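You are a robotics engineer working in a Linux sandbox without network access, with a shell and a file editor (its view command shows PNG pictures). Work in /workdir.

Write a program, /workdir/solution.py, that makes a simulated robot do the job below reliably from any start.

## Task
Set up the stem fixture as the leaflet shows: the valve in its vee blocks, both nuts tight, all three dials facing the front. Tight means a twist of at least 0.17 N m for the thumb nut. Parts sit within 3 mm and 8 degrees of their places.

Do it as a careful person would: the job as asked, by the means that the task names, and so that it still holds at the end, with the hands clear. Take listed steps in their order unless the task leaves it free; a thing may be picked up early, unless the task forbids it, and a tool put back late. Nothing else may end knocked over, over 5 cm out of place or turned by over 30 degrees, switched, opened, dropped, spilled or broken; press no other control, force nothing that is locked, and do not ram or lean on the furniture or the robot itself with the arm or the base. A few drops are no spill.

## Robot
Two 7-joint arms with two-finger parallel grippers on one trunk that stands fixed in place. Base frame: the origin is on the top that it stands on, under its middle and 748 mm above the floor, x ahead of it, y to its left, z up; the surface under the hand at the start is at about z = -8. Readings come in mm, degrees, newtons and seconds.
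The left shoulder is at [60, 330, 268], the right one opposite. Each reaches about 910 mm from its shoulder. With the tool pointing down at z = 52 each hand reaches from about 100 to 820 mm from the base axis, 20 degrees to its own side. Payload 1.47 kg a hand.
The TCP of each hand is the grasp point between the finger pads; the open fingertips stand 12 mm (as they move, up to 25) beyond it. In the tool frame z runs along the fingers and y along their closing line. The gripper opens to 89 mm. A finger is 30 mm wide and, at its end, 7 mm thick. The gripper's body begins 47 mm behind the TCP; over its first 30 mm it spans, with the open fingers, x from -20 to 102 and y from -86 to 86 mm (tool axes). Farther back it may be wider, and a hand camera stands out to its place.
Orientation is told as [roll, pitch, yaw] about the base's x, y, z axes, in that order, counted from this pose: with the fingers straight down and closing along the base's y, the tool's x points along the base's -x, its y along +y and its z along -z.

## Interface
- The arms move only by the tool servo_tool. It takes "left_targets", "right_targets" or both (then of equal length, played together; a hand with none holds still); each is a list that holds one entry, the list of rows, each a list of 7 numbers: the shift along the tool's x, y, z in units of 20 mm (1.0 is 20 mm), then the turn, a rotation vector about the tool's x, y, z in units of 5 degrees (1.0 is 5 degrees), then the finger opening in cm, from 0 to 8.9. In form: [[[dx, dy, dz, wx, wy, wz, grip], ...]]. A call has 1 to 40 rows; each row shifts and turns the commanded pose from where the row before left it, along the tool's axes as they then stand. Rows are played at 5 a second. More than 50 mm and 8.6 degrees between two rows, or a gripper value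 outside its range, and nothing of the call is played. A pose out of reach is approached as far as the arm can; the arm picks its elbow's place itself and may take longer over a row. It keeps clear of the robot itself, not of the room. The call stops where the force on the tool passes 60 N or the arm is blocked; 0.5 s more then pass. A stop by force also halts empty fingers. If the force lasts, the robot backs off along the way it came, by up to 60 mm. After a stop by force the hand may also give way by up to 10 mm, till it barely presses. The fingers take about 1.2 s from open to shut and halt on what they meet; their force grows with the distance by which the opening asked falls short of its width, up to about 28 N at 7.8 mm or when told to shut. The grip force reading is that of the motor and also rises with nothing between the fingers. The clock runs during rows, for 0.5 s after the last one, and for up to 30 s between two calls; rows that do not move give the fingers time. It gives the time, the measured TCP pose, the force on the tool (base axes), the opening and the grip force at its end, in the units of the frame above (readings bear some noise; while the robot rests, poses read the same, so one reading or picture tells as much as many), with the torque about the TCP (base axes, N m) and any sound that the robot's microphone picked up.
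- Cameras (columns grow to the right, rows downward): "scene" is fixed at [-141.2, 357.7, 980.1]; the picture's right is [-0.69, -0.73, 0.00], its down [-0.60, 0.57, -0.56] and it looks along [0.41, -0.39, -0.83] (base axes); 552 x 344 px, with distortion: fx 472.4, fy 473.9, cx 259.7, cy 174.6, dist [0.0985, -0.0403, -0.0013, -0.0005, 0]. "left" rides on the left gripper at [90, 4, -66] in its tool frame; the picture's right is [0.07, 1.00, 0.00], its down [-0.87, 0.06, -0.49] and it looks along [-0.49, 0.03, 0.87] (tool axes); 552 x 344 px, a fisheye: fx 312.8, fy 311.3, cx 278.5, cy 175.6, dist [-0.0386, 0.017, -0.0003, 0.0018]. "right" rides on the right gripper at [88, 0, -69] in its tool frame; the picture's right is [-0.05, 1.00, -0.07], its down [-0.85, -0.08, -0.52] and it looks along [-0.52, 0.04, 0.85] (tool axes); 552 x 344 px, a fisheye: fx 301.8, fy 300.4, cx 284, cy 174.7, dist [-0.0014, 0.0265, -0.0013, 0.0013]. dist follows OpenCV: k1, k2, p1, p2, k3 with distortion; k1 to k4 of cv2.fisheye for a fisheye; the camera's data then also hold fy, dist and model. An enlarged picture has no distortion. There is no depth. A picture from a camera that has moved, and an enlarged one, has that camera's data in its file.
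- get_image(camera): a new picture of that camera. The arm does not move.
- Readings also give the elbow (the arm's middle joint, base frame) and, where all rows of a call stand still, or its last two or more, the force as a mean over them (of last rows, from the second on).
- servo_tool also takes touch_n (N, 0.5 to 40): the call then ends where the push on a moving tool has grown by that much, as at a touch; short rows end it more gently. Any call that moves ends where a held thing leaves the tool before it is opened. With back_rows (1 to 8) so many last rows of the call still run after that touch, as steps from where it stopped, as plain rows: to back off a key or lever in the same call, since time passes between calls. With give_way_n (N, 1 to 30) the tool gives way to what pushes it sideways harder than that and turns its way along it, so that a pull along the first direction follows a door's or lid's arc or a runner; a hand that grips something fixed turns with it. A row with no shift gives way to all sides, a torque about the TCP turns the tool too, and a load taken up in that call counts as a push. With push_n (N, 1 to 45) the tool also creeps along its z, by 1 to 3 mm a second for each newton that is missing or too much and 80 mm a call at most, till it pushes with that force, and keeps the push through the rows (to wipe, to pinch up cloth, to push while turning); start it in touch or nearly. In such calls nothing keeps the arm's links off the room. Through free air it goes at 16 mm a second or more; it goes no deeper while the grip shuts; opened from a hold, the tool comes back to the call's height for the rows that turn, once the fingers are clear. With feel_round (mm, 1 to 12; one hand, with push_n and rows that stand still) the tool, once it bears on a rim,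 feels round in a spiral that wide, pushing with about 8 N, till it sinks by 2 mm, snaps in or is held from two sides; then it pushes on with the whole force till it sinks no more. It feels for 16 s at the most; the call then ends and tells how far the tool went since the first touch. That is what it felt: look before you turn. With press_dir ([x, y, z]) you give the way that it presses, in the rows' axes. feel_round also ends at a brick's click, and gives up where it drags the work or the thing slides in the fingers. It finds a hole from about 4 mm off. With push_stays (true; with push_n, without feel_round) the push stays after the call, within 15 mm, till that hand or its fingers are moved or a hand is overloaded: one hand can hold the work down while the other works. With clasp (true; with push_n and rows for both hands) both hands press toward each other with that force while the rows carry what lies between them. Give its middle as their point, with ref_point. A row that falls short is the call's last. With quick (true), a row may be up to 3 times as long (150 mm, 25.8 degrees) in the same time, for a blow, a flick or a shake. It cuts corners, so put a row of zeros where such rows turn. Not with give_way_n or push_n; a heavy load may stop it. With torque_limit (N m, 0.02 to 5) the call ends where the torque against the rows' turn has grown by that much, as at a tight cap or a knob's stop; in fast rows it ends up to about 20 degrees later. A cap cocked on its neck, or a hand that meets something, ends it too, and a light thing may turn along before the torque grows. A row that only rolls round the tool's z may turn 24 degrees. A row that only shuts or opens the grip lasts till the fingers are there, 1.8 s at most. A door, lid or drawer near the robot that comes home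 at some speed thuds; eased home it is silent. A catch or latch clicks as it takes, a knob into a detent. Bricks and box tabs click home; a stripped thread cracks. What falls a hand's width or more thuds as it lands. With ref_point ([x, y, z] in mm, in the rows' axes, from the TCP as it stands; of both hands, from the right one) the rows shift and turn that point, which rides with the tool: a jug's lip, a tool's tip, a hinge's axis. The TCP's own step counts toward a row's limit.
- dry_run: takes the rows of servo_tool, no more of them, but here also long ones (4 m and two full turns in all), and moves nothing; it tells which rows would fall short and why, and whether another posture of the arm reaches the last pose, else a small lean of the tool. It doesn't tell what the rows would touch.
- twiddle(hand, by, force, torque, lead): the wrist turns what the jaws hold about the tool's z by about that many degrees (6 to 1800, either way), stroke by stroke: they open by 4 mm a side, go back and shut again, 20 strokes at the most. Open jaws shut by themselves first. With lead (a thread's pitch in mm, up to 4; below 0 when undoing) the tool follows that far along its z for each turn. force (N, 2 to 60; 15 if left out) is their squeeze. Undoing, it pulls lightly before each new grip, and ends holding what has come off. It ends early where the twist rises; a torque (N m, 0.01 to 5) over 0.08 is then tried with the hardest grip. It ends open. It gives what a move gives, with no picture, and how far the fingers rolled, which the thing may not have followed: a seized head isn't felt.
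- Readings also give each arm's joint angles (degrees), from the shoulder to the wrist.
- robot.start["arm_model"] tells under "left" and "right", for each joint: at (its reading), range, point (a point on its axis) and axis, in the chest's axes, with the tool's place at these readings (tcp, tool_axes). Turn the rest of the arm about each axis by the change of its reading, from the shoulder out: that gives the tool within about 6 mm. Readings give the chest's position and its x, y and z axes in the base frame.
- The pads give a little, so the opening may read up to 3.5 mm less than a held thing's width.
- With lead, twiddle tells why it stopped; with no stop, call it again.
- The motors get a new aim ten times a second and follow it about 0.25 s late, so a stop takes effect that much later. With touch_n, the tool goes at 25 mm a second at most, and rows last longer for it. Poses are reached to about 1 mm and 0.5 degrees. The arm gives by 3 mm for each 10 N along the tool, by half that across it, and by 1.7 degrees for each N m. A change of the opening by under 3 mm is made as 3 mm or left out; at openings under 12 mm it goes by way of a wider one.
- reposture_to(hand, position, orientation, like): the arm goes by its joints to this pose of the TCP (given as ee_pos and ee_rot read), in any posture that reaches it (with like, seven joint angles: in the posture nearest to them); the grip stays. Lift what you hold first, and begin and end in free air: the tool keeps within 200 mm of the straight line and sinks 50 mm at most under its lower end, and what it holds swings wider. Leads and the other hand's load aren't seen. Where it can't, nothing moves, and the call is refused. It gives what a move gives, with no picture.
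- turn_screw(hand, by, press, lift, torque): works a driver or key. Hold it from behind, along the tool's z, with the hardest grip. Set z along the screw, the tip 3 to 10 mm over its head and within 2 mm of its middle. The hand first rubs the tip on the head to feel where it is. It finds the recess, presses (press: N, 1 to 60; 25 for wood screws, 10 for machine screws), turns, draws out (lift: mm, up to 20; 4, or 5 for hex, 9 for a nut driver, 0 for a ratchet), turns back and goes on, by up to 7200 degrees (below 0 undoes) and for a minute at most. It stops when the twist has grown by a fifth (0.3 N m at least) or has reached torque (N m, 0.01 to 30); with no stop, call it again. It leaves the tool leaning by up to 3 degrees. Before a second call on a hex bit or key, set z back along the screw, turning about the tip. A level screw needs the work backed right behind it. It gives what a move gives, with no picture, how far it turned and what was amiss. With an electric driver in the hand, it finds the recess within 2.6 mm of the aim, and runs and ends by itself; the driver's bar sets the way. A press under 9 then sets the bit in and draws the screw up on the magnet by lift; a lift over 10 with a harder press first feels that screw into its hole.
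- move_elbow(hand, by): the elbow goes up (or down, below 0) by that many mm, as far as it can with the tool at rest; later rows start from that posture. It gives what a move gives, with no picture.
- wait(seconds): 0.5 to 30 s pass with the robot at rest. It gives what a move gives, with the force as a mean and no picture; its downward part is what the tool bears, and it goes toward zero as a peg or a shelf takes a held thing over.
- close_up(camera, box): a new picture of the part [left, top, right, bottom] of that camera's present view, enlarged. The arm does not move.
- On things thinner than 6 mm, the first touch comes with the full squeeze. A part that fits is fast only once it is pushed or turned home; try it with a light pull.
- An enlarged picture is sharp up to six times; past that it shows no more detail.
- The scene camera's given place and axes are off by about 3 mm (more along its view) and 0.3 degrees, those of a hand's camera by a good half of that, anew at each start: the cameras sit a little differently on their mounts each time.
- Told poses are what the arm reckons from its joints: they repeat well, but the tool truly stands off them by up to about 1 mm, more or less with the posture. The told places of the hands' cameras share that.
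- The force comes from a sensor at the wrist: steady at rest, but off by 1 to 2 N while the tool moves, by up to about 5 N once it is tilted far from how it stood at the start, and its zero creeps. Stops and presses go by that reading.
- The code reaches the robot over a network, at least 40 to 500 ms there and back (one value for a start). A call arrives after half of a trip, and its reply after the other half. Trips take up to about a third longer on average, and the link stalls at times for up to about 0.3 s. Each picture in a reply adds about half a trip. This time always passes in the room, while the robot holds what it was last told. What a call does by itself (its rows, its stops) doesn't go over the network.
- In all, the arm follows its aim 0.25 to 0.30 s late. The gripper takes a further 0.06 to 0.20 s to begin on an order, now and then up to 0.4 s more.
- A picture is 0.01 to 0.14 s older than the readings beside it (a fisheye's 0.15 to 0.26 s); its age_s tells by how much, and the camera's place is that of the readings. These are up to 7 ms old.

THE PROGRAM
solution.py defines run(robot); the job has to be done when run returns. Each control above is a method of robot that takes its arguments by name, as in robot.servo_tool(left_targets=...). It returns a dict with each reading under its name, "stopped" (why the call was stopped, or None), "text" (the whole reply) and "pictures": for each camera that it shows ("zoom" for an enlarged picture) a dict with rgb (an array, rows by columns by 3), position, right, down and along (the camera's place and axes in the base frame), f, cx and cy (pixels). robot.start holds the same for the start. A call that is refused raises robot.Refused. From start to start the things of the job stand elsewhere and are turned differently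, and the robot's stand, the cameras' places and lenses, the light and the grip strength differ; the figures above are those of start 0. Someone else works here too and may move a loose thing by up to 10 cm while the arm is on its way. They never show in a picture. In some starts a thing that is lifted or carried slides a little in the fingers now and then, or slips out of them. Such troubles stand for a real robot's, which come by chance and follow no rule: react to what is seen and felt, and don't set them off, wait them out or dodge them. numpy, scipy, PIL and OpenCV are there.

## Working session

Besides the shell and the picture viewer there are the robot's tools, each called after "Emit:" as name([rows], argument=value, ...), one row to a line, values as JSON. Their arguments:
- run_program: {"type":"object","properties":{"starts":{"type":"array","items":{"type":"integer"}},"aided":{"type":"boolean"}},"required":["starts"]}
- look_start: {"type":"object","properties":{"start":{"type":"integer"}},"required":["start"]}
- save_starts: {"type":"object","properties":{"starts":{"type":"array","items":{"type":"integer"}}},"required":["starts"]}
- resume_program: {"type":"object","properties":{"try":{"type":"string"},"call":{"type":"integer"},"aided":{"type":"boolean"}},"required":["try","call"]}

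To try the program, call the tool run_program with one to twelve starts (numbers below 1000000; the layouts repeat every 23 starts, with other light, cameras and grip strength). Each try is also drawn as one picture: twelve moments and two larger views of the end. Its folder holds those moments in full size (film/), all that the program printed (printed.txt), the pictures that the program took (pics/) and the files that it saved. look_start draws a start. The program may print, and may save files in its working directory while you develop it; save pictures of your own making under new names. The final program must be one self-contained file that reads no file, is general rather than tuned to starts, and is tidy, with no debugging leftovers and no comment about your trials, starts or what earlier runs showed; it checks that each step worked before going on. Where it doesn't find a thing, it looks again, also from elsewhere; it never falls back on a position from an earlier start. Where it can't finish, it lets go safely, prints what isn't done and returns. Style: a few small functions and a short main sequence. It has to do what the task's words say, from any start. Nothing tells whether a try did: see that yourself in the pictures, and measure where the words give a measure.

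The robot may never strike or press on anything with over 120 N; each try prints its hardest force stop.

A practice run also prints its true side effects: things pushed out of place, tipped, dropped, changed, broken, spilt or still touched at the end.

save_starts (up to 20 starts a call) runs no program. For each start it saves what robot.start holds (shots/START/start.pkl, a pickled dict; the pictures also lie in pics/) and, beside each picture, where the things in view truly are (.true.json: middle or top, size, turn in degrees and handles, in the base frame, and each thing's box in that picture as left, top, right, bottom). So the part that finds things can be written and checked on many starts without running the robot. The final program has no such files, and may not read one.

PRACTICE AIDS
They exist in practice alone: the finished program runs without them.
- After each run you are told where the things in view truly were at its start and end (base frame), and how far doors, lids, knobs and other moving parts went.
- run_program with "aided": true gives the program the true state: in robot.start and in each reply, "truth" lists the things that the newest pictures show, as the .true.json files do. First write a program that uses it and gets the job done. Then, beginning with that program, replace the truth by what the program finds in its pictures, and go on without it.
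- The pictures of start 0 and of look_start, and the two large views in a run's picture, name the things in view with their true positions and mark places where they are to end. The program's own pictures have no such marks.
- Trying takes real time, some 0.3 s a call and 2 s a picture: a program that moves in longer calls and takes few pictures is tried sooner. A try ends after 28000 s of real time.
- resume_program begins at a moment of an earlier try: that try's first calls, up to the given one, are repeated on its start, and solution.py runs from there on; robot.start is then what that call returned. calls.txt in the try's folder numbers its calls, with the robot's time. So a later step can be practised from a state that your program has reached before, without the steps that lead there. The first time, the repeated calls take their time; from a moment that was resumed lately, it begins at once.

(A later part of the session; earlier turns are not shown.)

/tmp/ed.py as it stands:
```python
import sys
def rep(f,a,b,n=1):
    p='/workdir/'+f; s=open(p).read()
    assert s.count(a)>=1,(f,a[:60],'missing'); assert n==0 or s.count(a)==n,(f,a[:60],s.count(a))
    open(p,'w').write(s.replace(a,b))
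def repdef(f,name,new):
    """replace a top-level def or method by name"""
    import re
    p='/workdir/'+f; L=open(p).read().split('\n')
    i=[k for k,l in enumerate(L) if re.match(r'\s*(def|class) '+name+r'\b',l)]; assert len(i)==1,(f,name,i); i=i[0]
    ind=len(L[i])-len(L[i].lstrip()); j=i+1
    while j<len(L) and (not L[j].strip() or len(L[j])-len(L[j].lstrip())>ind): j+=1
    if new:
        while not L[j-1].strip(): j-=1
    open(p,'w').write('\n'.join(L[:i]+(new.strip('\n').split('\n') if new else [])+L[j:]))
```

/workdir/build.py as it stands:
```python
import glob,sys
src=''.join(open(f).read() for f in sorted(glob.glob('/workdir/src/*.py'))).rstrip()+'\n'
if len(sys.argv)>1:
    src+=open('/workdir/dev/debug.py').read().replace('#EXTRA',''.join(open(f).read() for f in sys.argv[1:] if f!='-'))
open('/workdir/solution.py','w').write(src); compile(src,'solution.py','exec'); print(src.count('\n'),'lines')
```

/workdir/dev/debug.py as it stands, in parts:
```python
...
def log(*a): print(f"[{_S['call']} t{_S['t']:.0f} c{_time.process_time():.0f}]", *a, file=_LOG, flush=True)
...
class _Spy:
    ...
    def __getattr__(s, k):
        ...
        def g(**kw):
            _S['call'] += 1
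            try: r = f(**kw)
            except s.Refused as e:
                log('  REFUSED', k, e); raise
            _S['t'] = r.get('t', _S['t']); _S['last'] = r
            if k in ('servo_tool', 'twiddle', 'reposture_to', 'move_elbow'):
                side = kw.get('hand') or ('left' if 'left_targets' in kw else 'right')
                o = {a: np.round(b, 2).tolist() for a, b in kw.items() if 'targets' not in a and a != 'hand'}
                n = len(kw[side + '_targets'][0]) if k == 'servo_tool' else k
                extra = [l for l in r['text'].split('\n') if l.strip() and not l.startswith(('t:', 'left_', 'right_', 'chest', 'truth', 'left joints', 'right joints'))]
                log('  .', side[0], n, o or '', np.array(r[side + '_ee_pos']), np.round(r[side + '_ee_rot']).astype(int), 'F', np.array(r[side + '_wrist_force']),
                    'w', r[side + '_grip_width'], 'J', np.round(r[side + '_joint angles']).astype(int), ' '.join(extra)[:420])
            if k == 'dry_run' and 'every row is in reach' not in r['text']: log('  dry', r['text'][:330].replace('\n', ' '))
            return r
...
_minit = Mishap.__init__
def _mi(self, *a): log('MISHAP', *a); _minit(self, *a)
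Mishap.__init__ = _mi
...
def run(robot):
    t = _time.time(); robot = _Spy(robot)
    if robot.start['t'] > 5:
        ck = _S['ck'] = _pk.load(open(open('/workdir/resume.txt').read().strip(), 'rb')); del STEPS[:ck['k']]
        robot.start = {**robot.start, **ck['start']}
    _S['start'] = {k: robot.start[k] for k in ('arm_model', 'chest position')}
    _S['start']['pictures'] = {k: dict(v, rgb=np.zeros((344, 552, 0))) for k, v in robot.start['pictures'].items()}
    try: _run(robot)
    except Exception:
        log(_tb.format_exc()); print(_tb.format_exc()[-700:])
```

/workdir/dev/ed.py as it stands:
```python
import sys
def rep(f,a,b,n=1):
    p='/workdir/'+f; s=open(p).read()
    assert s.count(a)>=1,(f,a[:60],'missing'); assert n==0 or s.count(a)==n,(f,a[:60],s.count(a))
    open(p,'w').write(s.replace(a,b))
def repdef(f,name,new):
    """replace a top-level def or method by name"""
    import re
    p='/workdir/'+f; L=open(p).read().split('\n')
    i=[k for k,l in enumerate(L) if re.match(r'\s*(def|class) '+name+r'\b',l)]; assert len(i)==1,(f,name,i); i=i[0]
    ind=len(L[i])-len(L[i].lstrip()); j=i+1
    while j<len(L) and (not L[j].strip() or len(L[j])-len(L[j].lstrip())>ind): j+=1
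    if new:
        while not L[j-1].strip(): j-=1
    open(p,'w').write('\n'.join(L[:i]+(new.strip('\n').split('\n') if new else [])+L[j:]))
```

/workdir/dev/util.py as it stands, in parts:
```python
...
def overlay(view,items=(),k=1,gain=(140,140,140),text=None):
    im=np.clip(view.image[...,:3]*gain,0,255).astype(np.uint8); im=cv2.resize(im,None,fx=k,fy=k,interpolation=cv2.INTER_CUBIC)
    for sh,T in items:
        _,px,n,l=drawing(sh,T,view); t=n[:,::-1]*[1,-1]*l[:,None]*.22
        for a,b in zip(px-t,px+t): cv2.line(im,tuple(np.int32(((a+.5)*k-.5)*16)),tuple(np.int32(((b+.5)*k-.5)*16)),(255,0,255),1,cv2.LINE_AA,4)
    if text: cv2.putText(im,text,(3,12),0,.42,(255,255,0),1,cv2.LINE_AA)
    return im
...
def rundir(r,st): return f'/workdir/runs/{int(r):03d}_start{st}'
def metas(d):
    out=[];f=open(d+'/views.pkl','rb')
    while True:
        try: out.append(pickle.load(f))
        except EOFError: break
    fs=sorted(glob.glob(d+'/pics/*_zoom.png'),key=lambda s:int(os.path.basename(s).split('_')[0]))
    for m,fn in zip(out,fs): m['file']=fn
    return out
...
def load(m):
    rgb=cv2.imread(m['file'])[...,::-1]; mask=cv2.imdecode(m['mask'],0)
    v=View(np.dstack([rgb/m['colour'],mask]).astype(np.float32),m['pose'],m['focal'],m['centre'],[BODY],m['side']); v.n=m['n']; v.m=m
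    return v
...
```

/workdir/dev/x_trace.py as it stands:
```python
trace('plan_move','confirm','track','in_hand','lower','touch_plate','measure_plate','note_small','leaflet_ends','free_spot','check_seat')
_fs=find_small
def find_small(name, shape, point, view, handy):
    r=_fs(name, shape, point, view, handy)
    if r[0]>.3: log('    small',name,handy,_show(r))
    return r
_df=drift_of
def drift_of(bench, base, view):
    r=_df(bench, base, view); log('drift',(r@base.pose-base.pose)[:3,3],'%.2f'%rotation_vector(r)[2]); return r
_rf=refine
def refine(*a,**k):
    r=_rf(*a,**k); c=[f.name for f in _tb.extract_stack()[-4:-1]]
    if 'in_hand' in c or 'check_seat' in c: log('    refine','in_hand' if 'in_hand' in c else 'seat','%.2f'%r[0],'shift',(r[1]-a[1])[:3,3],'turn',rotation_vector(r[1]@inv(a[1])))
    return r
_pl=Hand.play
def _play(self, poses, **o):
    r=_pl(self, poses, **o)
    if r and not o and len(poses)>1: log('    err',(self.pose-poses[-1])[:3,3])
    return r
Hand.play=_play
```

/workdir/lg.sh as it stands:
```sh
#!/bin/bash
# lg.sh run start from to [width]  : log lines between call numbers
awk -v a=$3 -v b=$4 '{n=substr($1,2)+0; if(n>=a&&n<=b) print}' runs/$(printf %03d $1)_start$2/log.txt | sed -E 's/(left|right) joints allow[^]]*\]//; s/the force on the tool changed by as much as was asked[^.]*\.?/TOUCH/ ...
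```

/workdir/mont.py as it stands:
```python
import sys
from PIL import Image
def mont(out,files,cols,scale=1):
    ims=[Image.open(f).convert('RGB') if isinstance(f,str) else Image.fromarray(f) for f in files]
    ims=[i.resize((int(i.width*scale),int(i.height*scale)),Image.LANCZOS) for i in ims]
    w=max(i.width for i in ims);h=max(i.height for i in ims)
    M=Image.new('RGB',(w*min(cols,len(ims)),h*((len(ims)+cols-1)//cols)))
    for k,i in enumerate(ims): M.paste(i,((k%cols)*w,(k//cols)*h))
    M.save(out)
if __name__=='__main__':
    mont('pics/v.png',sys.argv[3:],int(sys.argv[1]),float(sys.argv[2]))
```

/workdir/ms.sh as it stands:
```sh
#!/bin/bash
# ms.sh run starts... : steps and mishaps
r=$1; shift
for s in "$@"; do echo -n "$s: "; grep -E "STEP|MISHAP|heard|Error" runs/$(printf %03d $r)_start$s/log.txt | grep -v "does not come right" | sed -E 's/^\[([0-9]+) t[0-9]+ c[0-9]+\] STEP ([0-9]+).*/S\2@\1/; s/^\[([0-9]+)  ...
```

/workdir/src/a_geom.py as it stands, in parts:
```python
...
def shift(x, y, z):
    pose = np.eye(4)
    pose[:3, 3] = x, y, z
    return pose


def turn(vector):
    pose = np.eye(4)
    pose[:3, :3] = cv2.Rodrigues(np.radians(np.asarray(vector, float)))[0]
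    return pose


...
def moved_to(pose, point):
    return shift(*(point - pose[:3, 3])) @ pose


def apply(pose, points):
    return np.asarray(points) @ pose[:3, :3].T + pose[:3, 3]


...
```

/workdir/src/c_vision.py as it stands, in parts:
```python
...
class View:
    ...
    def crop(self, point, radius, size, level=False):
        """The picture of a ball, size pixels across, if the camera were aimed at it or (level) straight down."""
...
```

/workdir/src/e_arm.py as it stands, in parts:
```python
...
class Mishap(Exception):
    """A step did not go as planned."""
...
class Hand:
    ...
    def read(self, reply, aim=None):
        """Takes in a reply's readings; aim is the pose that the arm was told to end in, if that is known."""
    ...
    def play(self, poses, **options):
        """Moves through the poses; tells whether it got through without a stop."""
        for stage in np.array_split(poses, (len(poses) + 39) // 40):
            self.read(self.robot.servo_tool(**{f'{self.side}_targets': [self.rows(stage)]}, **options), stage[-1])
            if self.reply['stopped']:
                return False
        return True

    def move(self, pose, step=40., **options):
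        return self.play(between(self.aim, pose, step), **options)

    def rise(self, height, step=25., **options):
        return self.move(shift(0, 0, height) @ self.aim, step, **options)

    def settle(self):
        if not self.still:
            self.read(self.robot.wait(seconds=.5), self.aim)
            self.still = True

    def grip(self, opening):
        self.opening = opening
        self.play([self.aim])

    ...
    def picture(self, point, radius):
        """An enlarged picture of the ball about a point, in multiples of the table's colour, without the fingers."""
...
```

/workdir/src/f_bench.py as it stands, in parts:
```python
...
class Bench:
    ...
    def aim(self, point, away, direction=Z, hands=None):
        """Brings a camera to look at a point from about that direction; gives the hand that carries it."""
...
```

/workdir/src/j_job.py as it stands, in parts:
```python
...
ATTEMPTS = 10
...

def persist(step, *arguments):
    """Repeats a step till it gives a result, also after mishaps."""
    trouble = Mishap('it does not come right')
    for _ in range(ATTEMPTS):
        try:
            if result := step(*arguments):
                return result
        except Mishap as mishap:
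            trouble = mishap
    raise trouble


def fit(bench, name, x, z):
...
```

```bash
cd /workdir && (./lg.sh 12 0 444 1283 420; ./lg.sh 12 1 490 849 420) | grep -E "touch_n': 3.5|feel_round|lower|seat|STEP" | sed -E "s/\{'push_n[^}]*\}/FEEL/; s/the (right|left) tool went since the first touch//; s/; the commanded.*//; s/bridge\(.*\)\]//; s/\{'touch_n': 3.5\}//" | cut -c1-190 | awk 'NR<20 || (NR>100 && NR<190)' | grep -v "refine seat" | head -90
```

```text
[475] . l 12  [316.1 -13. 107.9] [0 1 122] F [-0.3 -0.6 -0.2] w 19.9 @9 TOUCH
[476] . l 3 FEEL [317.7 -12.5 105.3] [0 1 121] F [-0.9 -0.3 -0.1] w 19.9 : [1.0, 0.8, -2.3] @3 it sank and bears again, or is held from two sides
[476] lower [left (316.9 -13.8 100.0|x-59 z179/-54)  -> False
[481] . l 13  [316.7 -12.8 108.9] [0 4 121] F [-0.6 -0.3 -0.3] w 19.9 @9 TOUCH
[482] . l 3 FEEL [316.3 -12.7 104.6] [-1 5 122] F [-0.4 -0.6 -0.1] w 19.6 : [-0.7, 0.4, -4.3] @3 it sank and bears again, or is held from two sides
[482] lower [left (316.5 -12.9 99.8|x-59 z176/-53)  -> False
[487] . l 13  [314.7 -10.3 107.1] [0 10 121] F [0. -1. 0.] w 19.6 @10 TOUCH
[488] . l 3 FEEL [315.1 -9.3 104.7] [0 10 121] F [-0.1 -0.7 -0.2] w 19.6 : [0.5, 1.1, -2.6] @3 it sank and bears again, or is held from two sides
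[488] lower [left (314.8 -11.0 98.6|x-59 z171/-54)  -> False
[521] . r 13  [317.3 -12.5 107.7] [0 1 -73] F [0.9 0. 0.1] w 20.4 @10 TOUCH
[522] . r 3 FEEL [317.1 -18.1 104. ] [2 3 -73] F [1.1 0.1 0.2] w 20.4 : [-0.2, -5.6, -3.5] @3 it sank and bears again, or is held from two sides
[522] lower [right (316.8 -12.3 99.3|x107 z179/100)  -> False
[527] . r 13  [315.6 -6.9 106.5] [-1 -16 -73] F [2.7 0.1 -1.1] w 20.4 @10 TOUCH
[528] . r 3 FEEL [315.8 -13.2 102.6] [1 -15 -74] F [1.6 0.4 0.4] w 20.4 : [0.1, -6.5, -3.7] @3 it sank and bears again, or is held from two sides
[528] lower [right (314.8 -5.5 98.8|x107 z165/-76)  -> False
[533] . r 14  [313.9 -0.4 104.9] [-2 -32 -72] F [0.5 0.5 0.6] w 20.4 @11 TOUCH
[534] . r 3 FEEL [313.4 -5.9 101.2] [0 -33 -73] F [0.5 0.4 1.4] w 20.4 : [-0.5, -5.6, -3.7] @3 it sank and bears again, or is held from two sides
[534] lower [right (313.4 -0.3 94.7|x108 z147/-76)  -> False
[566] . r 13  [317.5 -12.8 107.2] [0 0 167] F [0.5 0.6 0.5] w 20.4 @10 TOUCH
[892] check_seat [left bush(320.1 -98.7 70.4|x-133 z0/88)] -> None
[892] STEP 12 bush 0.0
[928] . r 9  [437.9 155.7 24.2] [0 8 -120] F [0.4 0. 2.7] w 20.4 
[928] lower [right (437.1 154.9 26.9|x60 z173/61) None] -> True
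[968] . l 10  [166.5 109.5 22.1] [0 -1 120] F [-0.3 -0.3 0. ] w 20.4 @10 TOUCH
[968] lower [left (166.2 109.2 23.0|x-60 z179/131) None] -> True
[1010] . l 10  [450.8 153.2 22.3] [0 -1 150] F [-0.4 -0.6 0. ] w 20.4 @10 TOUCH
[1010] lower [left (450.5 153.8 23.4|x-30 z179/148) None] -> True
[1048] . l 10  [166.2 109.4 25.1] [0 -1 120] F [-0.4 -0.6 -0.2] w 20.4 @10 TOUCH
[1048] lower [left (166.0 109.6 25.9|x-60 z179/124) None] -> True
[1086] . l 10  [450.1 153.5 23.1] [0 -1 150] F [-0.1 -0.6 -0.4] w 20.4 @10 TOUCH
[1086] lower [left (450.2 154.0 24.0|x-30 z179/172) None] -> True
[1124] . l 9  [166.3 109.1 25.3] [0 -1 120] F [0.1 -0.4 0. ] w 19.9 @9 TOUCH
[1124] lower [left (166.1 109.6 26.5|x-60 z179/123) None] -> True
[1162] . l 9  [449.9 153.6 22.4] [0 0 150] F [-0.3 -0.5 -0.4] w 20.4 @9 TOUCH
[1162] lower [left (450.5 153.7 23.5|x-30 z179/138) None] -> True
[1200] . l 10  [165.2 111.1 24.8] [0 -8 120] F [-0.2 -0.6 0.1] w 20.4 @10 TOUCH
[1200] lower [left (164.7 111.6 25.5|x-60 z172/121) None] -> True
[1238] . l 10  [450.3 153.7 22.6] [0 -1 150] F [-0.4 -0.9 0. ] w 20.4 @10 TOUCH
[1238] lower [left (450.3 153.8 24.0|x-30 z179/140) None] -> True
[1276] . l 10  [162.4 115.1 26.1] [0 -9 120] F [0.1 -0.4 0.4] w 20.4 @10 TOUCH
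[1276] lower [left (162.4 115.2 27.1|x-60 z171/121) None] -> True
[490] check_seat [right nut(283.4 -87.8 77.2|x-95 z0/68)] -> None
[490] STEP 10 bush -43.0
[507] . r 13  [295.6 58.7 104.6] [0 1 -125] F [-0.3 -0.4 0.1] w 20.3 @10 TOUCH
[508] . r 3 FEEL [294.3 59.1 101.8] [2 0 -125] F [-0.2 -0.7 0.1] w 20.3 : [-1.3, 0.6, -2.7] @3 it sank and bears again, or is held from two sides
[508] lower [right (295.6 59.2 96.1|x55 z179/47)  -> False
[513] . r 12  [295.5 59.3 104.4] [0 -1 -125] F [-0.8 -0.8 -0.3] w 20.3 @9 TOUCH
[514] . r 3 FEEL [295.4 59.9 100.7] [0 0 -126] F [-0.5 -1.7 0. ] w 20.3 : [0.0, 0.8, -3.6] @3 it sank and bears again, or is held from two sides
[514] lower [right (296.0 59.7 96.3|x55 z179/-108)  -> False
[519] . r 13  [294.8 57.2 104.4] [0 6 -125] F [-0.7 -0.8 0. ] w 20.3 @10 TOUCH
[520] . r 3 FEEL [295.7 57.7 99.9] [-1 7 -125] F [-0.2 -0.2 0.3] w 20.3 : [0.8, 0.4, -4.4] @3 it sank and bears again, or is held from two sides
[520] lower [right (294.7 57.5 95.8|x55 z174/55)  -> False
[552] . l 12  [295.8 57.7 106.7] [0 2 130] F [-0.3 -0.6 0.3] w 19.6 @9 TOUCH
[553] . l 3 FEEL [294.8 59. 96.3] [0 2 130] F [-0.3 -0.5 0.4] w 19.6 : [-1.0, 1.7, -10.2] @3 it sank and bears again, or is held from two sides
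[553] lower [left (295.8 57.9 97.6|x-50 z178/-47)  -> True
[558] check_seat [left bush(295.8 59.4 68.3|x-5 z0/68)] -> None
[558] STEP 11 bush 43.0
[575] . l 12  [287.9 -26.6 105.3] [0 2 130] F [-0.7 -0.3 -0.6] w 20.3 @9 TOUCH
[576] . l 3 FEEL [287.2 -25. 101.3] [1 4 130] F [-0.1 -0.7 -0.3] w 20.3 : [-0.9, 2.1, -4.4] @3 it sank and bears again, or is held from two sides
[576] lower [left (288.1 -27.0 97.2|x-50 z178/-53)  -> False
[581] . l 13  [288. -26.8 105.2] [0 2 130] F [-0.3 -0.2 -0.3] w 20.3 @9 TOUCH
[582] . l 3 FEEL [287.5 -25.2 101.1] [1 4 129] F [-2.2 -12.2 4. ] w 20.3 : [-0.5, 1.8, -4.4]
[582] lower [left (288.1 -26.8 96.6|x-50 z178/-54)  -> False
[587] . l 10  [293.8 -34.7 106.4] [-2 -18 130] F [0.3 -0.3 0. ] w 20.3 @7 TOUCH
[588] . l 3 FEEL [292.1 -33.9 100.6] [-2 -18 132] F [0.3 -0.9 0.4] w 20.3 : [-2.2, 1.3, -5.8] @3 it sank and bears again, or is held from two sides
[588] lower [left (293.5 -34.5 96.7|x-49 z162/125)  -> False
[620] . r 13  [287.5 -27.6 105.6] [0 1 -170] F [-0.6 -0.2 -0.6] w 20.3 @10 TOUCH
[621] . r 3 FEEL [287.2 -28.2 97.4] [-1 2 -170] F [-0.4 0. -0.1] w 20.3 : [-0.5, -1.0, 0.0] @3 it sank and bears again, or is held from two sides
[621] lower [right (288.2 -27.4 97.5|x10 z178/22)  -> True
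[626] check_seat [right bush(288.6 -26.1 68.3|x-35 z0/68)] -> None
[626] STEP 12 bush 0.0
[643] . r 13  [291.5 15.6 109.8] [0 -22 116] F [0.1 -0.3 0. ] w 20.3 @10 TOUCH
[644] . r 3 FEEL [292.9 16.2 105.1] [1 -22 115] F [-0.5 -0.5 0.2] w 20.3 : [1.0, 0.1, -4.0] @3 it sank and bears again, or is held from two sides
[644] lower [right (291.9 15.1 101.0|x-65 z158/115)  -> False
[649] . r 13  [292.1 14.9 109.6] [0 -24 116] F [0.3 0. 0.2] w 20.3 @10 TOUCH
[650] . r 3 FEEL [290.5 15.2 104.1] [-3 -24 116] F [0.2 -0.1 0.4] w 20.3 : [-1.8, 0.4, -4.9] @3 it sank and bears again, or is held from two sides
[650] lower [right (292.5 14.2 100.8|x-65 z156/115)  -> False
[655] . r 13  [294.3 12. 111.1] [0 -26 115] F [-0.1 -0.3 0.5] w 20.3 @9 TOUCH
[656] . r 3 FEEL [291.8 13.9 104.5] [-2 -26 116] F [-0.6 1.7 -0.9] w 20.0 : [-3.4, 1.3, -6.5] @3 it sank and bears again, or is held from two sides
[656] lower [right (293.6 12.0 101.0|x-65 z154/115)  -> False
[686] . r 13  [291.8 16.1 110.8] [0 -21 -65] F [1.1 -2.8 0.2] w 20.0 @10 TOUCH
[687] . r 3 FEEL [290.9 18.3 105.6] [0 -21 -64] F [2.2 -2.6 6.7] w 19.6 : [-0.7, 2.0, -5.3]
[687] lower [right (290.7 17.4 102.3|x115 z159/-64)  -> False
[692] . r 12  [293.6 13.1 110.6] [0 -13 -65] F [1.4 -2.6 0.5] w 19.6 @8 TOUCH
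[693] . r 3 FEEL [293.9 13.7 105.8] [-1 -13 -63] F [0.4 -1. -0.1] w 19.6 : [0.4, 0.5, -4.6] @3 it sank and bears again, or is held from two sides
[693] lower [right (292.7 13.9 102.0|x115 z167/-65)  -> False
[698] . r 13  [292.6 14.5 111.7] [0 -11 -65] F [-0.3 -1.1 0.6] w 19.6 @10 TOUCH
[699] . r 3 FEEL [292.7 12.7 106.2] [0 -11 -65] F [-0.2 0.3 -0.3] w 19.6 : [-0.1, -1.8, -5.5] @3 it sank and bears again, or is held from two sides
[699] lower [right (292.8 13.6 102.5|x115 z169/-66)  -> False
[729] . r 13  [293.7 16.3 111.9] [0 -21 -170] F [0.1 -0.7 0.2] w 19.6 @9 TOUCH
```

```bash
cd /workdir && cat > /tmp/v.py <<'EOF'
exec(open('/workdir/dev/util.py').read())
ms=metas(rundir(12,0)); ims=[]
for n in (79,80,81):
    m=ms[n]; v=load(m); ims.append(overlay(v.crop(m['point']-[0,0,10],40,420),[],gain=(110,143,115),text=str(n)))
mont('pics/v.png',ims,3,1)
EOF
python3 /tmp/v.py
```

```text
(no output)
```

View /workdir/pics/v.png

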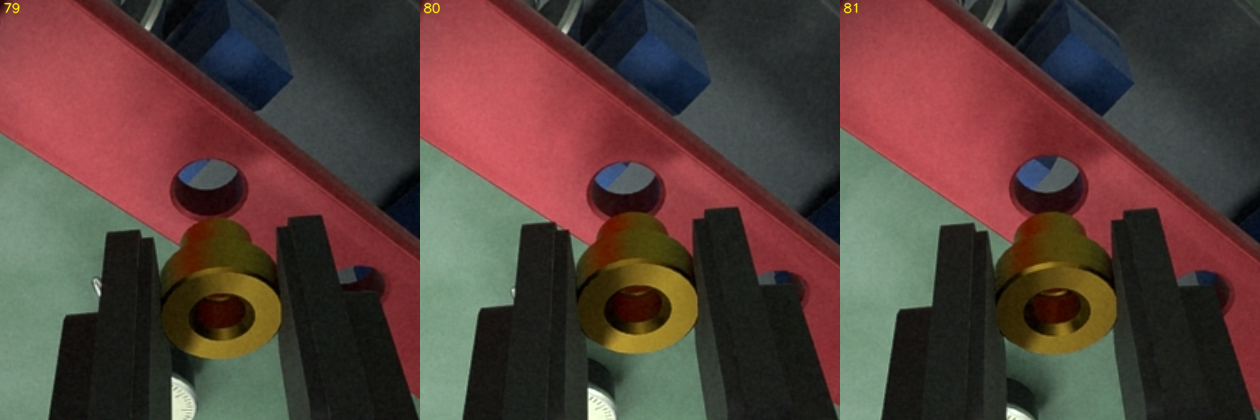

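```bash
cd /workdir && cat > /tmp/e.py <<'EOF'
exec(open('/workdir/dev/ed.py').read())
rep('dev/debug.py',"def _mi(self, *a): log('MISHAP', *a); _minit(self, *a)","""_LIM = dict(mishaps=9, time=2300)
class _Cut(Exception): pass
def _mi(self, *a):
    log('MISHAP', *a); _minit(self, *a); _LIM['mishaps'] -= 1
    if _LIM['mishaps'] < 0: raise _Cut('too many mishaps')""")
rep('dev/debug.py',"""            _S['call'] += 1
""","""            _S['call'] += 1
            if _S['t'] - s.start['t'] > _LIM['time'] or _os.path.exists('/workdir/STOP'): raise _Cut('time')
""")
rep('dev/debug.py',"""    except Exception:
        log(""","""    except _Cut as e: print('CUT', e)
    except Exception:
        log(""")
repdef('src/j_job.py','persist','''
def persist(step, *arguments):
    """Repeats a step till it gives a result, also after mishaps."""
    trouble = 'it does not come right'
    for _ in range(ATTEMPTS):
        try:
            if result := step(*arguments):
                return result
        except Mishap as mishap:
            trouble = str(mishap)
    raise Mishap(trouble)
''')
EOF
python3 /tmp/e.py; cat > dev/x_push.py <<'EOF'
_LIM.update(mishaps=2,time=420)
def lower(hand, place, feel):
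    hand.move(moved_to(place, np.r_[place[:2, 3], hand.aim[2, 3]]), 8)
    hand.move(shift(0, 0, -4) @ place, 2.5, touch_n=3.5)
    if not feel: return True
    base=hand.pose.copy(); cur=base
    for k in range(1,22):
        nxt=shift(0,0,-1.*k)@base; hand.aim=cur; hand.play([nxt]); cur=nxt
        f=hand.reply[hand.side+'_wrist_force']
        log('PUSH',k,'%.1f'%(hand.pose[2,3]-place[2,3]),f,hand.reply[hand.side+'_moment'])
        if f[2]>22: break
    hand.rise(-0+f[2]*.2)
    return True
EOF
python3 build.py dev/x_trace.py dev/x_push.py; echo /workdir/runs/012_start0/ck412.pkl > resume.txt; sed -n 410,415p runs/012_start0/calls.txt | cut -c1-200; ./lg.sh 12 0 411 414 150
```

```text
1703 lines
410 1045.6 s servo_tool
411 1046.8 s wait
412 1046.9 s close_up
413 1047.8 s dry_run
414 1048.0 s dry_run
415 1048.2 s dry_run
[412] pic 77 right [322.1 -160.5 79.2] 39 f 1196
[412] refine seat 0.53 shift [0.4 1. 1.5] turn [-0.3 0.5 2.1]
[412] check_seat [right nut(322.1 -160.5 79.2|x-88 z0/88)] -> None
[412] STEP 10 bush -43.0
[412] MISHAP it does not come right
[412] plan_move [bush(250.2 -155.5 1.7|x1 z0/-65) <(24, 4, 4)> <(24,)>] -> [1.88 bush(250.2 -155.5 1.7|x1 z0/-65) right 20.34 (245.2 -155.6 29.7|x-179
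[412] plan_move [bush(483.7 -200.6 1.7|x1 z0/150) <(24, 4, 4)> <(24,)>] -> [1.32 bush(483.7 -200.6 1.7|x1 z0/150) right 20.34 (483.7 -200.6 29.7|x16 z
[412] plan_move [bush(306.0 -224.5 1.7|x-1 z0/-81) <(24, 4, 4)> <(24,)>] -> [1.21 bush(306.0 -224.5 1.7|x-1 z0/-81) right 20.34 (306.0 -224.5 29.7|x44
[412] plan_move [bush(306.0 -224.5 1.7|x-1 z0/-81) <(24, 4, 4)> <(24,)>] -> [1.21 bush(306.0 -224.5 1.7|x-1 z0/-81) right 20.34 (306.0 -224.5 29.7|x44
[412] plan_move [bush(306.0 -224.5 1.7|x-1 z0/-81) <(24, 4, 4)> <(24,)>] -> [1.21 bush(306.0 -224.5 1.7|x-1 z0/-81) right 20.34 (306.0 -224.5 29.7|x44
```

Emit:
resume_program(try="012_start0", call=412, aided=true)

```text
start 0: the program ran to its end; ended at 1470 s after 263 calls; force stops 0; side effects: none; picture: runs/013_start0/film.png
truly, at the start (base frame, mm): vee block middle [266.0, 415.0, 8.0], turned -97.0 degrees; end stop middle [509.0, 274.0, 11.0], turned -79.0 degrees; spacer pillar middle [273.0, 158.0, 17.0], turned -9.0 degrees; vee block middle [318.0, 98.0, 8.0], turned -71.0 degrees; end stop middle [242.0, 42.0, 11.0], turned 67.0 degrees; spacer pillar middle [189.0, 171.0, 17.0], turned 163.0 degrees; gauge bridge middle [443.0, 99.0, -2.0], turned -74.0 degrees; setting valve middle [291.0, -403.0, 20.0], turned -91.0 degrees; gauge bush middle [484.0, -202.0, 1.0], turned -180.0 degrees; dial gauge middle [378.0, -207.0, 6.0], turned -146.0 degrees; gauge bush middle [306.0, -226.0, 1.0], turned -104.0 degrees; dial gauge middle [208.0, -81.0, 1.0], turned 148.0 degrees; gauge bush middle [251.0, -157.0, 1.0], turned -40.0 degrees; dial gauge middle [382.0, -496.0, 8.0], turned -177.0 degrees; thumb nut middle [223.0, 340.0, -1.0], turned -143.0 degrees; thumb nut middle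 [284.0, 237.0, -1.0], turned 113.0 degrees
truly, at the end (base frame, mm): vee block middle [321.0, -99.0, 27.0], turned 92.0 degrees; end stop middle [316.0, 23.0, 30.0], turned -151.0 degrees; spacer pillar middle [315.0, 49.0, 36.0], turned -22.0 degrees; vee block middle [317.0, -13.0, 27.0], turned -88.0 degrees; end stop middle [321.0, -124.0, 30.0], turned 84.0 degrees; spacer pillar middle [322.0, -160.0, 36.0], turned 148.0 degrees; gauge bridge middle [318.0, -56.0, 66.0], turned -88.0 degrees; gauge bush middle [434.0, 36.0, 1.0], turned 24.0 degrees; dial gauge middle [378.0, -207.0, 6.0], turned -146.0 degrees; gauge bush middle [318.0, -12.0, 75.0], turned -97.0 degrees; dial gauge middle [208.0, -81.0, 1.0], turned 148.0 degrees; gauge bush middle [251.0, -157.0, 1.0], turned -40.0 degrees; dial gauge middle [382.0, -496.0, 8.0], turned -177.0 degrees; thumb nut middle [322.0, -161.0, 79.0], turned 151.0 degrees; thumb nut middle [315.0, 49.0, 79.0], turned 30.0 degrees; leaflet middle [661.0, -5.0, 120.0], turned -87.0 degrees
CUT time
cpu 27 wall 366 pics 51 MB 149
```

```bash
cd /workdir; ./ms.sh 13 0; ./lg.sh 13 0 0 263 170 | grep -E "PUSH|check_seat|3.5" | head -64
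```

```text
0: S10@0 [42 bush does not sit at its place] [230 bush does not sit at its place] 
[4] . r 8 [305.8 -225.1 79.2] [0 0 -136] F [0.1 0.7 0. ] w 87.6 
[11] . r 3 [306.7 -225.3 50.8] [0 0 -136] F [0.3 0.3 -0.4] w 19.9 
[17] . r 12 {'touch_n': 3.5} [317.3 -12.6 108.4] [0 1 -133] F [0.3 0.7 0.7] w 19.9 @9 TOUCH
[18] PUSH 1 8.2 [-2.0, -2.0, 4.3] [-0.08, 0.12, 0.0]
[19] PUSH 2 8.2 [-2.7, -3.2, 6.7] [-0.09, 0.17, -0.01]
[20] PUSH 3 8.2 [-3.7, -3.9, 9.0] [-0.15, 0.2, -0.01]
[21] PUSH 4 8.2 [-4.4, -5.0, 11.5] [-0.14, 0.22, -0.01]
[22] PUSH 5 8.2 [-5.4, -5.8, 13.8] [-0.2, 0.22, -0.02]
[23] PUSH 6 8.2 [-5.7, -5.9, 15.4] [-0.24, 0.21, -0.02]
[24] . r 1 [317.7 -11.7 107.3] [0 1 -133] F [-4.1 -3.5 13.7] w 19.9 
[24] PUSH 7 7.1 [-4.1, -3.5, 13.7] [-0.18, 0.19, -0.03]
[25] PUSH 8 5.7 [-4.1, -4.6, 14.1] [-0.15, 0.22, -0.02]
[26] PUSH 9 5.6 [-3.4, -3.8, 13.8] [-0.18, 0.19, -0.01]
[27] PUSH 10 5.6 [-4.0, -4.4, 15.8] [-0.2, 0.22, -0.04]
[28] PUSH 11 5.6 [-4.7, -5.5, 17.9] [-0.16, 0.24, -0.04]
[29] PUSH 12 5.5 [-5.4, -5.8, 20.0] [-0.23, 0.24, -0.06]
[30] PUSH 13 4.6 [-4.7, -5.5, 20.1] [-0.23, 0.24, -0.03]
[31] PUSH 14 4.3 [-5.7, -6.4, 22.0] [-0.28, 0.24, -0.04]
[32] PUSH 15 3.9 [-5.3, -6.2, 23.3] [-0.22, 0.21, -0.03]
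[112] pic 20 right [272.5 -355.6 10.2] 72 f 1743
[112] note_small [v20 [272.5 -355.6 10.2] 0.50] -> 0.08 cpu 1.0
[116] . l 10 [247. 435.7 325.1] [14 12 124] F [0.1 -1.9 -0.8] w 88.0 
[127] pic 24 left [340.4 -153.6 10.2] 72 f 1385
[202] . r 13 {'touch_n': 3.5} [318. -11.3 124.2] [0 0 -133] F [1.2 0.9 0.7] w 20.4 @3 TOUCH
[203] PUSH 1 25.8 [1.7, 1.5, 1.9] [-0.04, 0.09, -0.02]
[204] PUSH 2 25.8 [0.8, 0.4, 4.7] [-0.03, 0.11, -0.02]
[205] PUSH 3 25.7 [1.3, 0.7, 5.9] [-0.06, 0.11, -0.01]
[206] PUSH 4 25.7 [0.8, 0.3, 7.9] [-0.11, 0.12, -0.02]
[207] PUSH 5 25.3 [0.7, 0.3, 9.3] [-0.09, 0.11, -0.01]
[208] PUSH 6 25.2 [0.8, 0.3, 11.2] [-0.07, 0.14, -0.01]
[209] PUSH 7 25.2 [1.8, 1.3, 10.5] [-0.07, 0.06, -0.01]
[210] PUSH 8 25.2 [1.4, 0.6, 12.4] [-0.07, 0.09, -0.01]
[211] PUSH 9 24.7 [1.4, 1.0, 13.6] [-0.09, 0.07, -0.02]
[212] PUSH 10 23.3 [1.3, 1.0, 13.7] [-0.06, 0.07, -0.02]
[213] PUSH 11 23.2 [0.8, 1.0, 16.2] [-0.16, 0.16, 0.0]
[214] PUSH 12 23.2 [0.1, 1.4, 16.0] [-0.09, 0.17, -0.02]
[215] PUSH 13 23.0 [-0.2, 1.5, 17.7] [-0.1, 0.14, -0.02]
[216] PUSH 14 22.9 [0.4, 1.5, 18.8] [-0.02, 0.15, -0.03]
[217] PUSH 15 22.6 [0.8, 1.5, 20.4] [-0.03, 0.2, -0.03]
[218] PUSH 16 22.5 [1.0, 2.0, 21.3] [-0.04, 0.12, -0.03]
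[219] PUSH 17 22.3 [1.0, 1.8, 21.8] [-0.04, 0.13, -0.01]
[220] PUSH 18 21.8 [1.5, 2.6, 22.6] [-0.05, 0.11, -0.02]
[237] . r 13 [335.3 233.5 311. ] [17 21 -54] F [0.7 0.1 0.4] w 88.0 
```

```bash
cd /workdir && ./lg.sh 13 0 17 34 100 | grep " r 1 " | awk 'NR%3==1'; ./lg.sh 13 0 202 221 100 | grep " r 1 "| awk 'NR%3==1'; cat > dev/x_push.py <<'EOF'
_LIM.update(mishaps=1,time=420)
def lower(hand, place, feel):
    top=hand.aim[2,3]; dn=(-hand.pose[2,:3]).tolist()
    def rep(tag): log('PUSH',tag,'%.1f'%(hand.pose[2,3]-place[2,3]),hand.reply[hand.side+'_wrist_force'])
    for tag in 'DABPC':
        hand.move(moved_to(place, np.r_[place[:2, 3], top]), 8)
        hand.move(shift(0, 0, -4) @ place, 2.5, touch_n=3.5); rep('touch')
        try:
            if tag=='D':
                hand.play([hand.aim@turn(a*Z) for a in [7,14,21,14,7,0,-7,-14,-21,-14,-7,0]*2],push_n=8)
            if tag=='A': hand.rise(-14,1,give_way_n=1)
            if tag=='B': hand.play([hand.aim]*15,push_n=20,give_way_n=1)
            if tag=='P': hand.play([hand.aim]*15,push_n=20)
            if tag=='C':
                hand.grip(30); hand.rise(20); hand.grip(0); hand.rise(-30,2,touch_n=3); rep('top'); hand.play([hand.aim]*15,push_n=20)
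        except hand.robot.Refused: pass
        rep(tag); hand.settle(); hand.picture(apply(hand.pose,[0,0,30]),40)
        hand.rise(top-hand.pose[2,3],3); hand.settle(); hand.picture(apply(hand.pose,[0,0,40]),50)
    raise _Cut('done')
EOF
python3 build.py dev/x_trace.py dev/x_push.py
```

```text
[18] . r 1 [317.3 -12.5 108.4] [0 1 -133] F [-2. -2. 4.3] w 19.9 
[21] . r 1 [317.4 -12.5 108.4] [0 1 -133] F [-4.4 -5. 11.5] w 19.9 
[24] . r 1 [317.7 -11.7 107.3] [0 1 -133] F [-4.1 -3.5 13.7] w 19.9 
[27] . r 1 [318. -11.4 105.8] [0 1 -133] F [-4. -4.4 15.8] w 19.6 
[30] . r 1 [318.6 -11. 104.8] [0 1 -133] F [-4.7 -5.5 20.1] w 19.6 
[33] . r 1 [319. -10.2 103.7] [0 1 -133] F [-0.7 -0.8 9.7] w 19.6 
[203] . r 1 [317.7 -11.5 124.3] [0 0 -133] F [1.7 1.5 1.9] w 20.4 
[206] . r 1 [318. -11.1 124.2] [0 0 -133] F [0.8 0.3 7.9] w 20.4 
[209] . r 1 [319.1 -9.8 123.7] [0 0 -133] F [1.8 1.3 10.5] w 20.4 
[212] . r 1 [319.8 -8.6 121.8] [0 1 -133] F [1.3 1. 13.7] w 20.4 
[215] . r 1 [319.9 -8.2 121.5] [0 1 -133] F [-0.2 1.5 17.7] w 20.4 
[218] . r 1 [320.9 -7.4 121. ] [0 1 -133] F [1. 2. 21.3] w 20.4 
[221] . r 1 [321.7 -6.7 120.3] [0 2 -133] F [4.2 6. 12.5] w 20.4 
1709 lines
```

Emit:
resume_program(try="012_start0", call=412, aided=true)

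```text
start 0: the program ran to its end; ended at 1135 s after 59 calls; force stops 0; side effects: the hand isn't clear of sf bridge; picture: runs/014_start0/film.png
truly, at the start (base frame, mm): vee block middle [266.0, 415.0, 8.0], turned -97.0 degrees; end stop middle [509.0, 274.0, 11.0], turned -79.0 degrees; spacer pillar middle [273.0, 158.0, 17.0], turned -9.0 degrees; vee block middle [318.0, 98.0, 8.0], turned -71.0 degrees; end stop middle [242.0, 42.0, 11.0], turned 67.0 degrees; spacer pillar middle [189.0, 171.0, 17.0], turned 163.0 degrees; gauge bridge middle [443.0, 99.0, -2.0], turned -74.0 degrees; setting valve middle [291.0, -403.0, 20.0], turned -91.0 degrees; gauge bush middle [484.0, -202.0, 1.0], turned -180.0 degrees; dial gauge middle [378.0, -207.0, 6.0], turned -146.0 degrees; gauge bush middle [306.0, -226.0, 1.0], turned -104.0 degrees; dial gauge middle [208.0, -81.0, 1.0], turned 148.0 degrees; gauge bush middle [251.0, -157.0, 1.0], turned -40.0 degrees; dial gauge middle [382.0, -496.0, 8.0], turned -177.0 degrees; thumb nut middle [223.0, 340.0, -1.0], turned -143.0 degrees; thumb nut middle [284.0, 237.0, -1.0], turned 113.0 degrees
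truly, at the end (base frame, mm): vee block middle [321.0, -99.0, 27.0], turned 92.0 degrees; end stop middle [316.0, 23.0, 30.0], turned -151.0 degrees; spacer pillar middle [315.0, 49.0, 36.0], turned -22.0 degrees; vee block middle [317.0, -13.0, 27.0], turned -88.0 degrees; end stop middle [321.0, -124.0, 30.0], turned 84.0 degrees; spacer pillar middle [322.0, -160.0, 36.0], turned 148.0 degrees; gauge bridge middle [318.0, -56.0, 66.0], turned -88.0 degrees; setting valve middle [319.0, -50.0, 39.0], turned 2.0 degrees; gauge bush middle [484.0, -202.0, 1.0], turned -180.0 degrees; dial gauge middle [378.0, -207.0, 6.0], turned -146.0 degrees; gauge bush middle [317.0, -13.0, 74.0], turned -97.0 degrees; dial gauge middle [208.0, -81.0, 1.0], turned 148.0 degrees; gauge bush middle [251.0, -157.0, 1.0], turned -40.0 degrees; dial gauge middle [382.0, -496.0, 8.0], turned -177.0 degrees; thumb nut middle [322.0, -161.0, 79.0], turned 151.0 degrees; thumb nut middle [315.0, 49.0, 79.0], turned 30.0 degrees
CUT done
cpu 1 wall 141 pics 12 MB 143
```

```bash
cd /workdir; ./lg.sh 14 0 15 263 250 | grep -v "refine\| err \| pic " | head -64; cat > /tmp/v.py <<'EOF'
exec(open('/workdir/dev/util.py').read())
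ms=metas(rundir(14,0)); ims=[]
for m in ms[2:]:
    t=min([t for t in m['truth'] if 'bush' in t['name']],key=lambda t:norm(t['centre']-m['point'])); print(m['n'],t['centre'],t['tilt'])
EOF
python3 /tmp/v.py
```

```text
[15] in_hand [[1.21 bush(317.1 -13.8 95.8|x2 z1/47) right 20.34 (306.4 -225.7 29.7|x44 z180/-104) (317.4 -13.0 98.4|x47 z180/-92)] v1 (-0.0 -0.8 28.0|x45 z180/-180)] -> (-0.8 0.0 28.9|x45 z179/19)
[15] drift [-0.4 0.2 0. ] -0.11
[16] . r 1 [317.5 -13. 124.4] [0 1 -133] F [0.4 0.2 -0.6] w 19.9 
[17] . r 12 {'touch_n': 3.5} [317.3 -12.6 107.6] [0 1 -133] F [0.1 0.7 0.3] w 19.9 @9 TOUCH
[17] PUSH touch 8.3 [0.1, 0.7, 0.3]
[18] . r 24 {'push_n': 8} [317.8 -11.8 98.2] [0 1 -133] F [-1.4 0.2 6.8] w 19.6 
[18] PUSH D -1.1 [-1.4, 0.2, 6.8]
[21] . r 9 [316.9 -13.3 122.2] [0 1 -133] F [0.2 0.3 -0.4] w 19.6 
[24] . r 1 [317.8 -12.3 125.4] [0 1 -133] F [0.5 0.5 0. ] w 19.6 
[25] . r 12 {'touch_n': 3.5} [317.3 -12.3 106.8] [0 1 -133] F [0.5 0.3 0.6] w 19.6 @10 TOUCH
[25] PUSH touch 7.5 [0.5, 0.3, 0.6]
[26] . r 15 {'give_way_n': 1} [316.4 -13. 104.1] [0 1 -133] F [0.4 -0.2 18.4] w 19.6 
[26] PUSH A 4.8 [0.4, -0.2, 18.4]
[29] . r 7 [314. -15.8 115. ] [0 0 -133] F [0.3 0.5 -0.4] w 19.6 
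[32] . r 2 [316.7 -12.8 124.6] [0 1 -133] F [0.6 0.5 -0.2] w 19.6 
[33] . r 12 {'touch_n': 3.5} [317.1 -12.7 107.4] [0 1 -133] F [0. 0.1 0.5] w 19.6 @9 TOUCH
[33] PUSH touch 8.1 [0.0, 0.1, 0.5]
[34] . r 15 {'push_n': 20, 'give_way_n': 1} [316.4 -13.8 103.9] [0 1 -133] F [-0.1 -0.5 21.5] w 19.6 
[34] PUSH B 4.6 [-0.1, -0.5, 21.5]
[37] . r 8 [312.9 -17.8 113.3] [0 0 -133] F [0.6 0.6 0. ] w 19.6 
[40] . r 2 [317.6 -11.9 125.5] [1 1 -133] F [0.6 0.4 -0.3] w 19.6 
[41] . r 12 {'touch_n': 3.5} [317.3 -12.2 108.1] [1 1 -133] F [0.2 0.3 0.5] w 19.6 @9 TOUCH
[41] PUSH touch 8.8 [0.2, 0.3, 0.5]
[42] . r 15 {'push_n': 20} [318. -11.3 108.2] [1 1 -133] F [-5.3 -6.1 20.2] w 19.6 
[42] PUSH P 8.9 [-5.3, -6.1, 20.2]
[45] . r 6 [317.2 -12.6 116.8] [0 1 -133] F [0.5 0.4 -0.2] w 19.6 
[48] . r 2 [317. -12.8 124.8] [1 1 -133] F [0.3 0.4 -0.5] w 19.6 
[49] . r 12 {'touch_n': 3.5} [317.2 -12.2 108. ] [1 1 -133] F [0.2 0.1 0.6] w 19.6 @9 TOUCH
[49] PUSH touch 8.7 [0.2, 0.1, 0.6]
[50] . r 1 [317.2 -12.1 108. ] [1 1 -133] F [0.5 0.8 0.2] w 30.0 
[51] . r 1 [316.9 -12.6 127.7] [1 1 -133] F [0.5 0.6 -0.1] w 30.0 
[52] . r 1 [317. -12.5 127.8] [0 1 -133] F [0.6 0.4 -0.2] w 0.0 
[53] . r 16 {'touch_n': 3} [317.8 -12.4 113.9] [0 1 -133] F [0.4 0.7 0.2] w 0.0 @9 TOUCH
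[53] PUSH top 14.6 [0.4, 0.7, 0.2]
[54] . r 15 {'push_n': 20} [323.3 -6.6 108.7] [0 2 -133] F [3.1 3.3 19.7] w 0.0 
[54] PUSH C 9.4 [3.1, 3.3, 19.7]
[57] . r 6 [318.6 -11.9 111.5] [0 1 -133] F [0.3 0.5 0. ] w 0.0 
2 [317.0, -13.0, 71.0] 0
3 [317.0, -14.0, 94.0] 3
4 [316.0, -13.0, 77.0] 3
5 [314.0, -16.0, 87.0] 7
6 [316.0, -13.0, 76.0] 8
7 [313.0, -17.0, 86.0] 11
8 [319.0, -11.0, 81.0] 12
9 [318.0, -12.0, 89.0] 12
10 [317.0, -13.0, 74.0] 4
11 [317.0, -13.0, 74.0] 4
```

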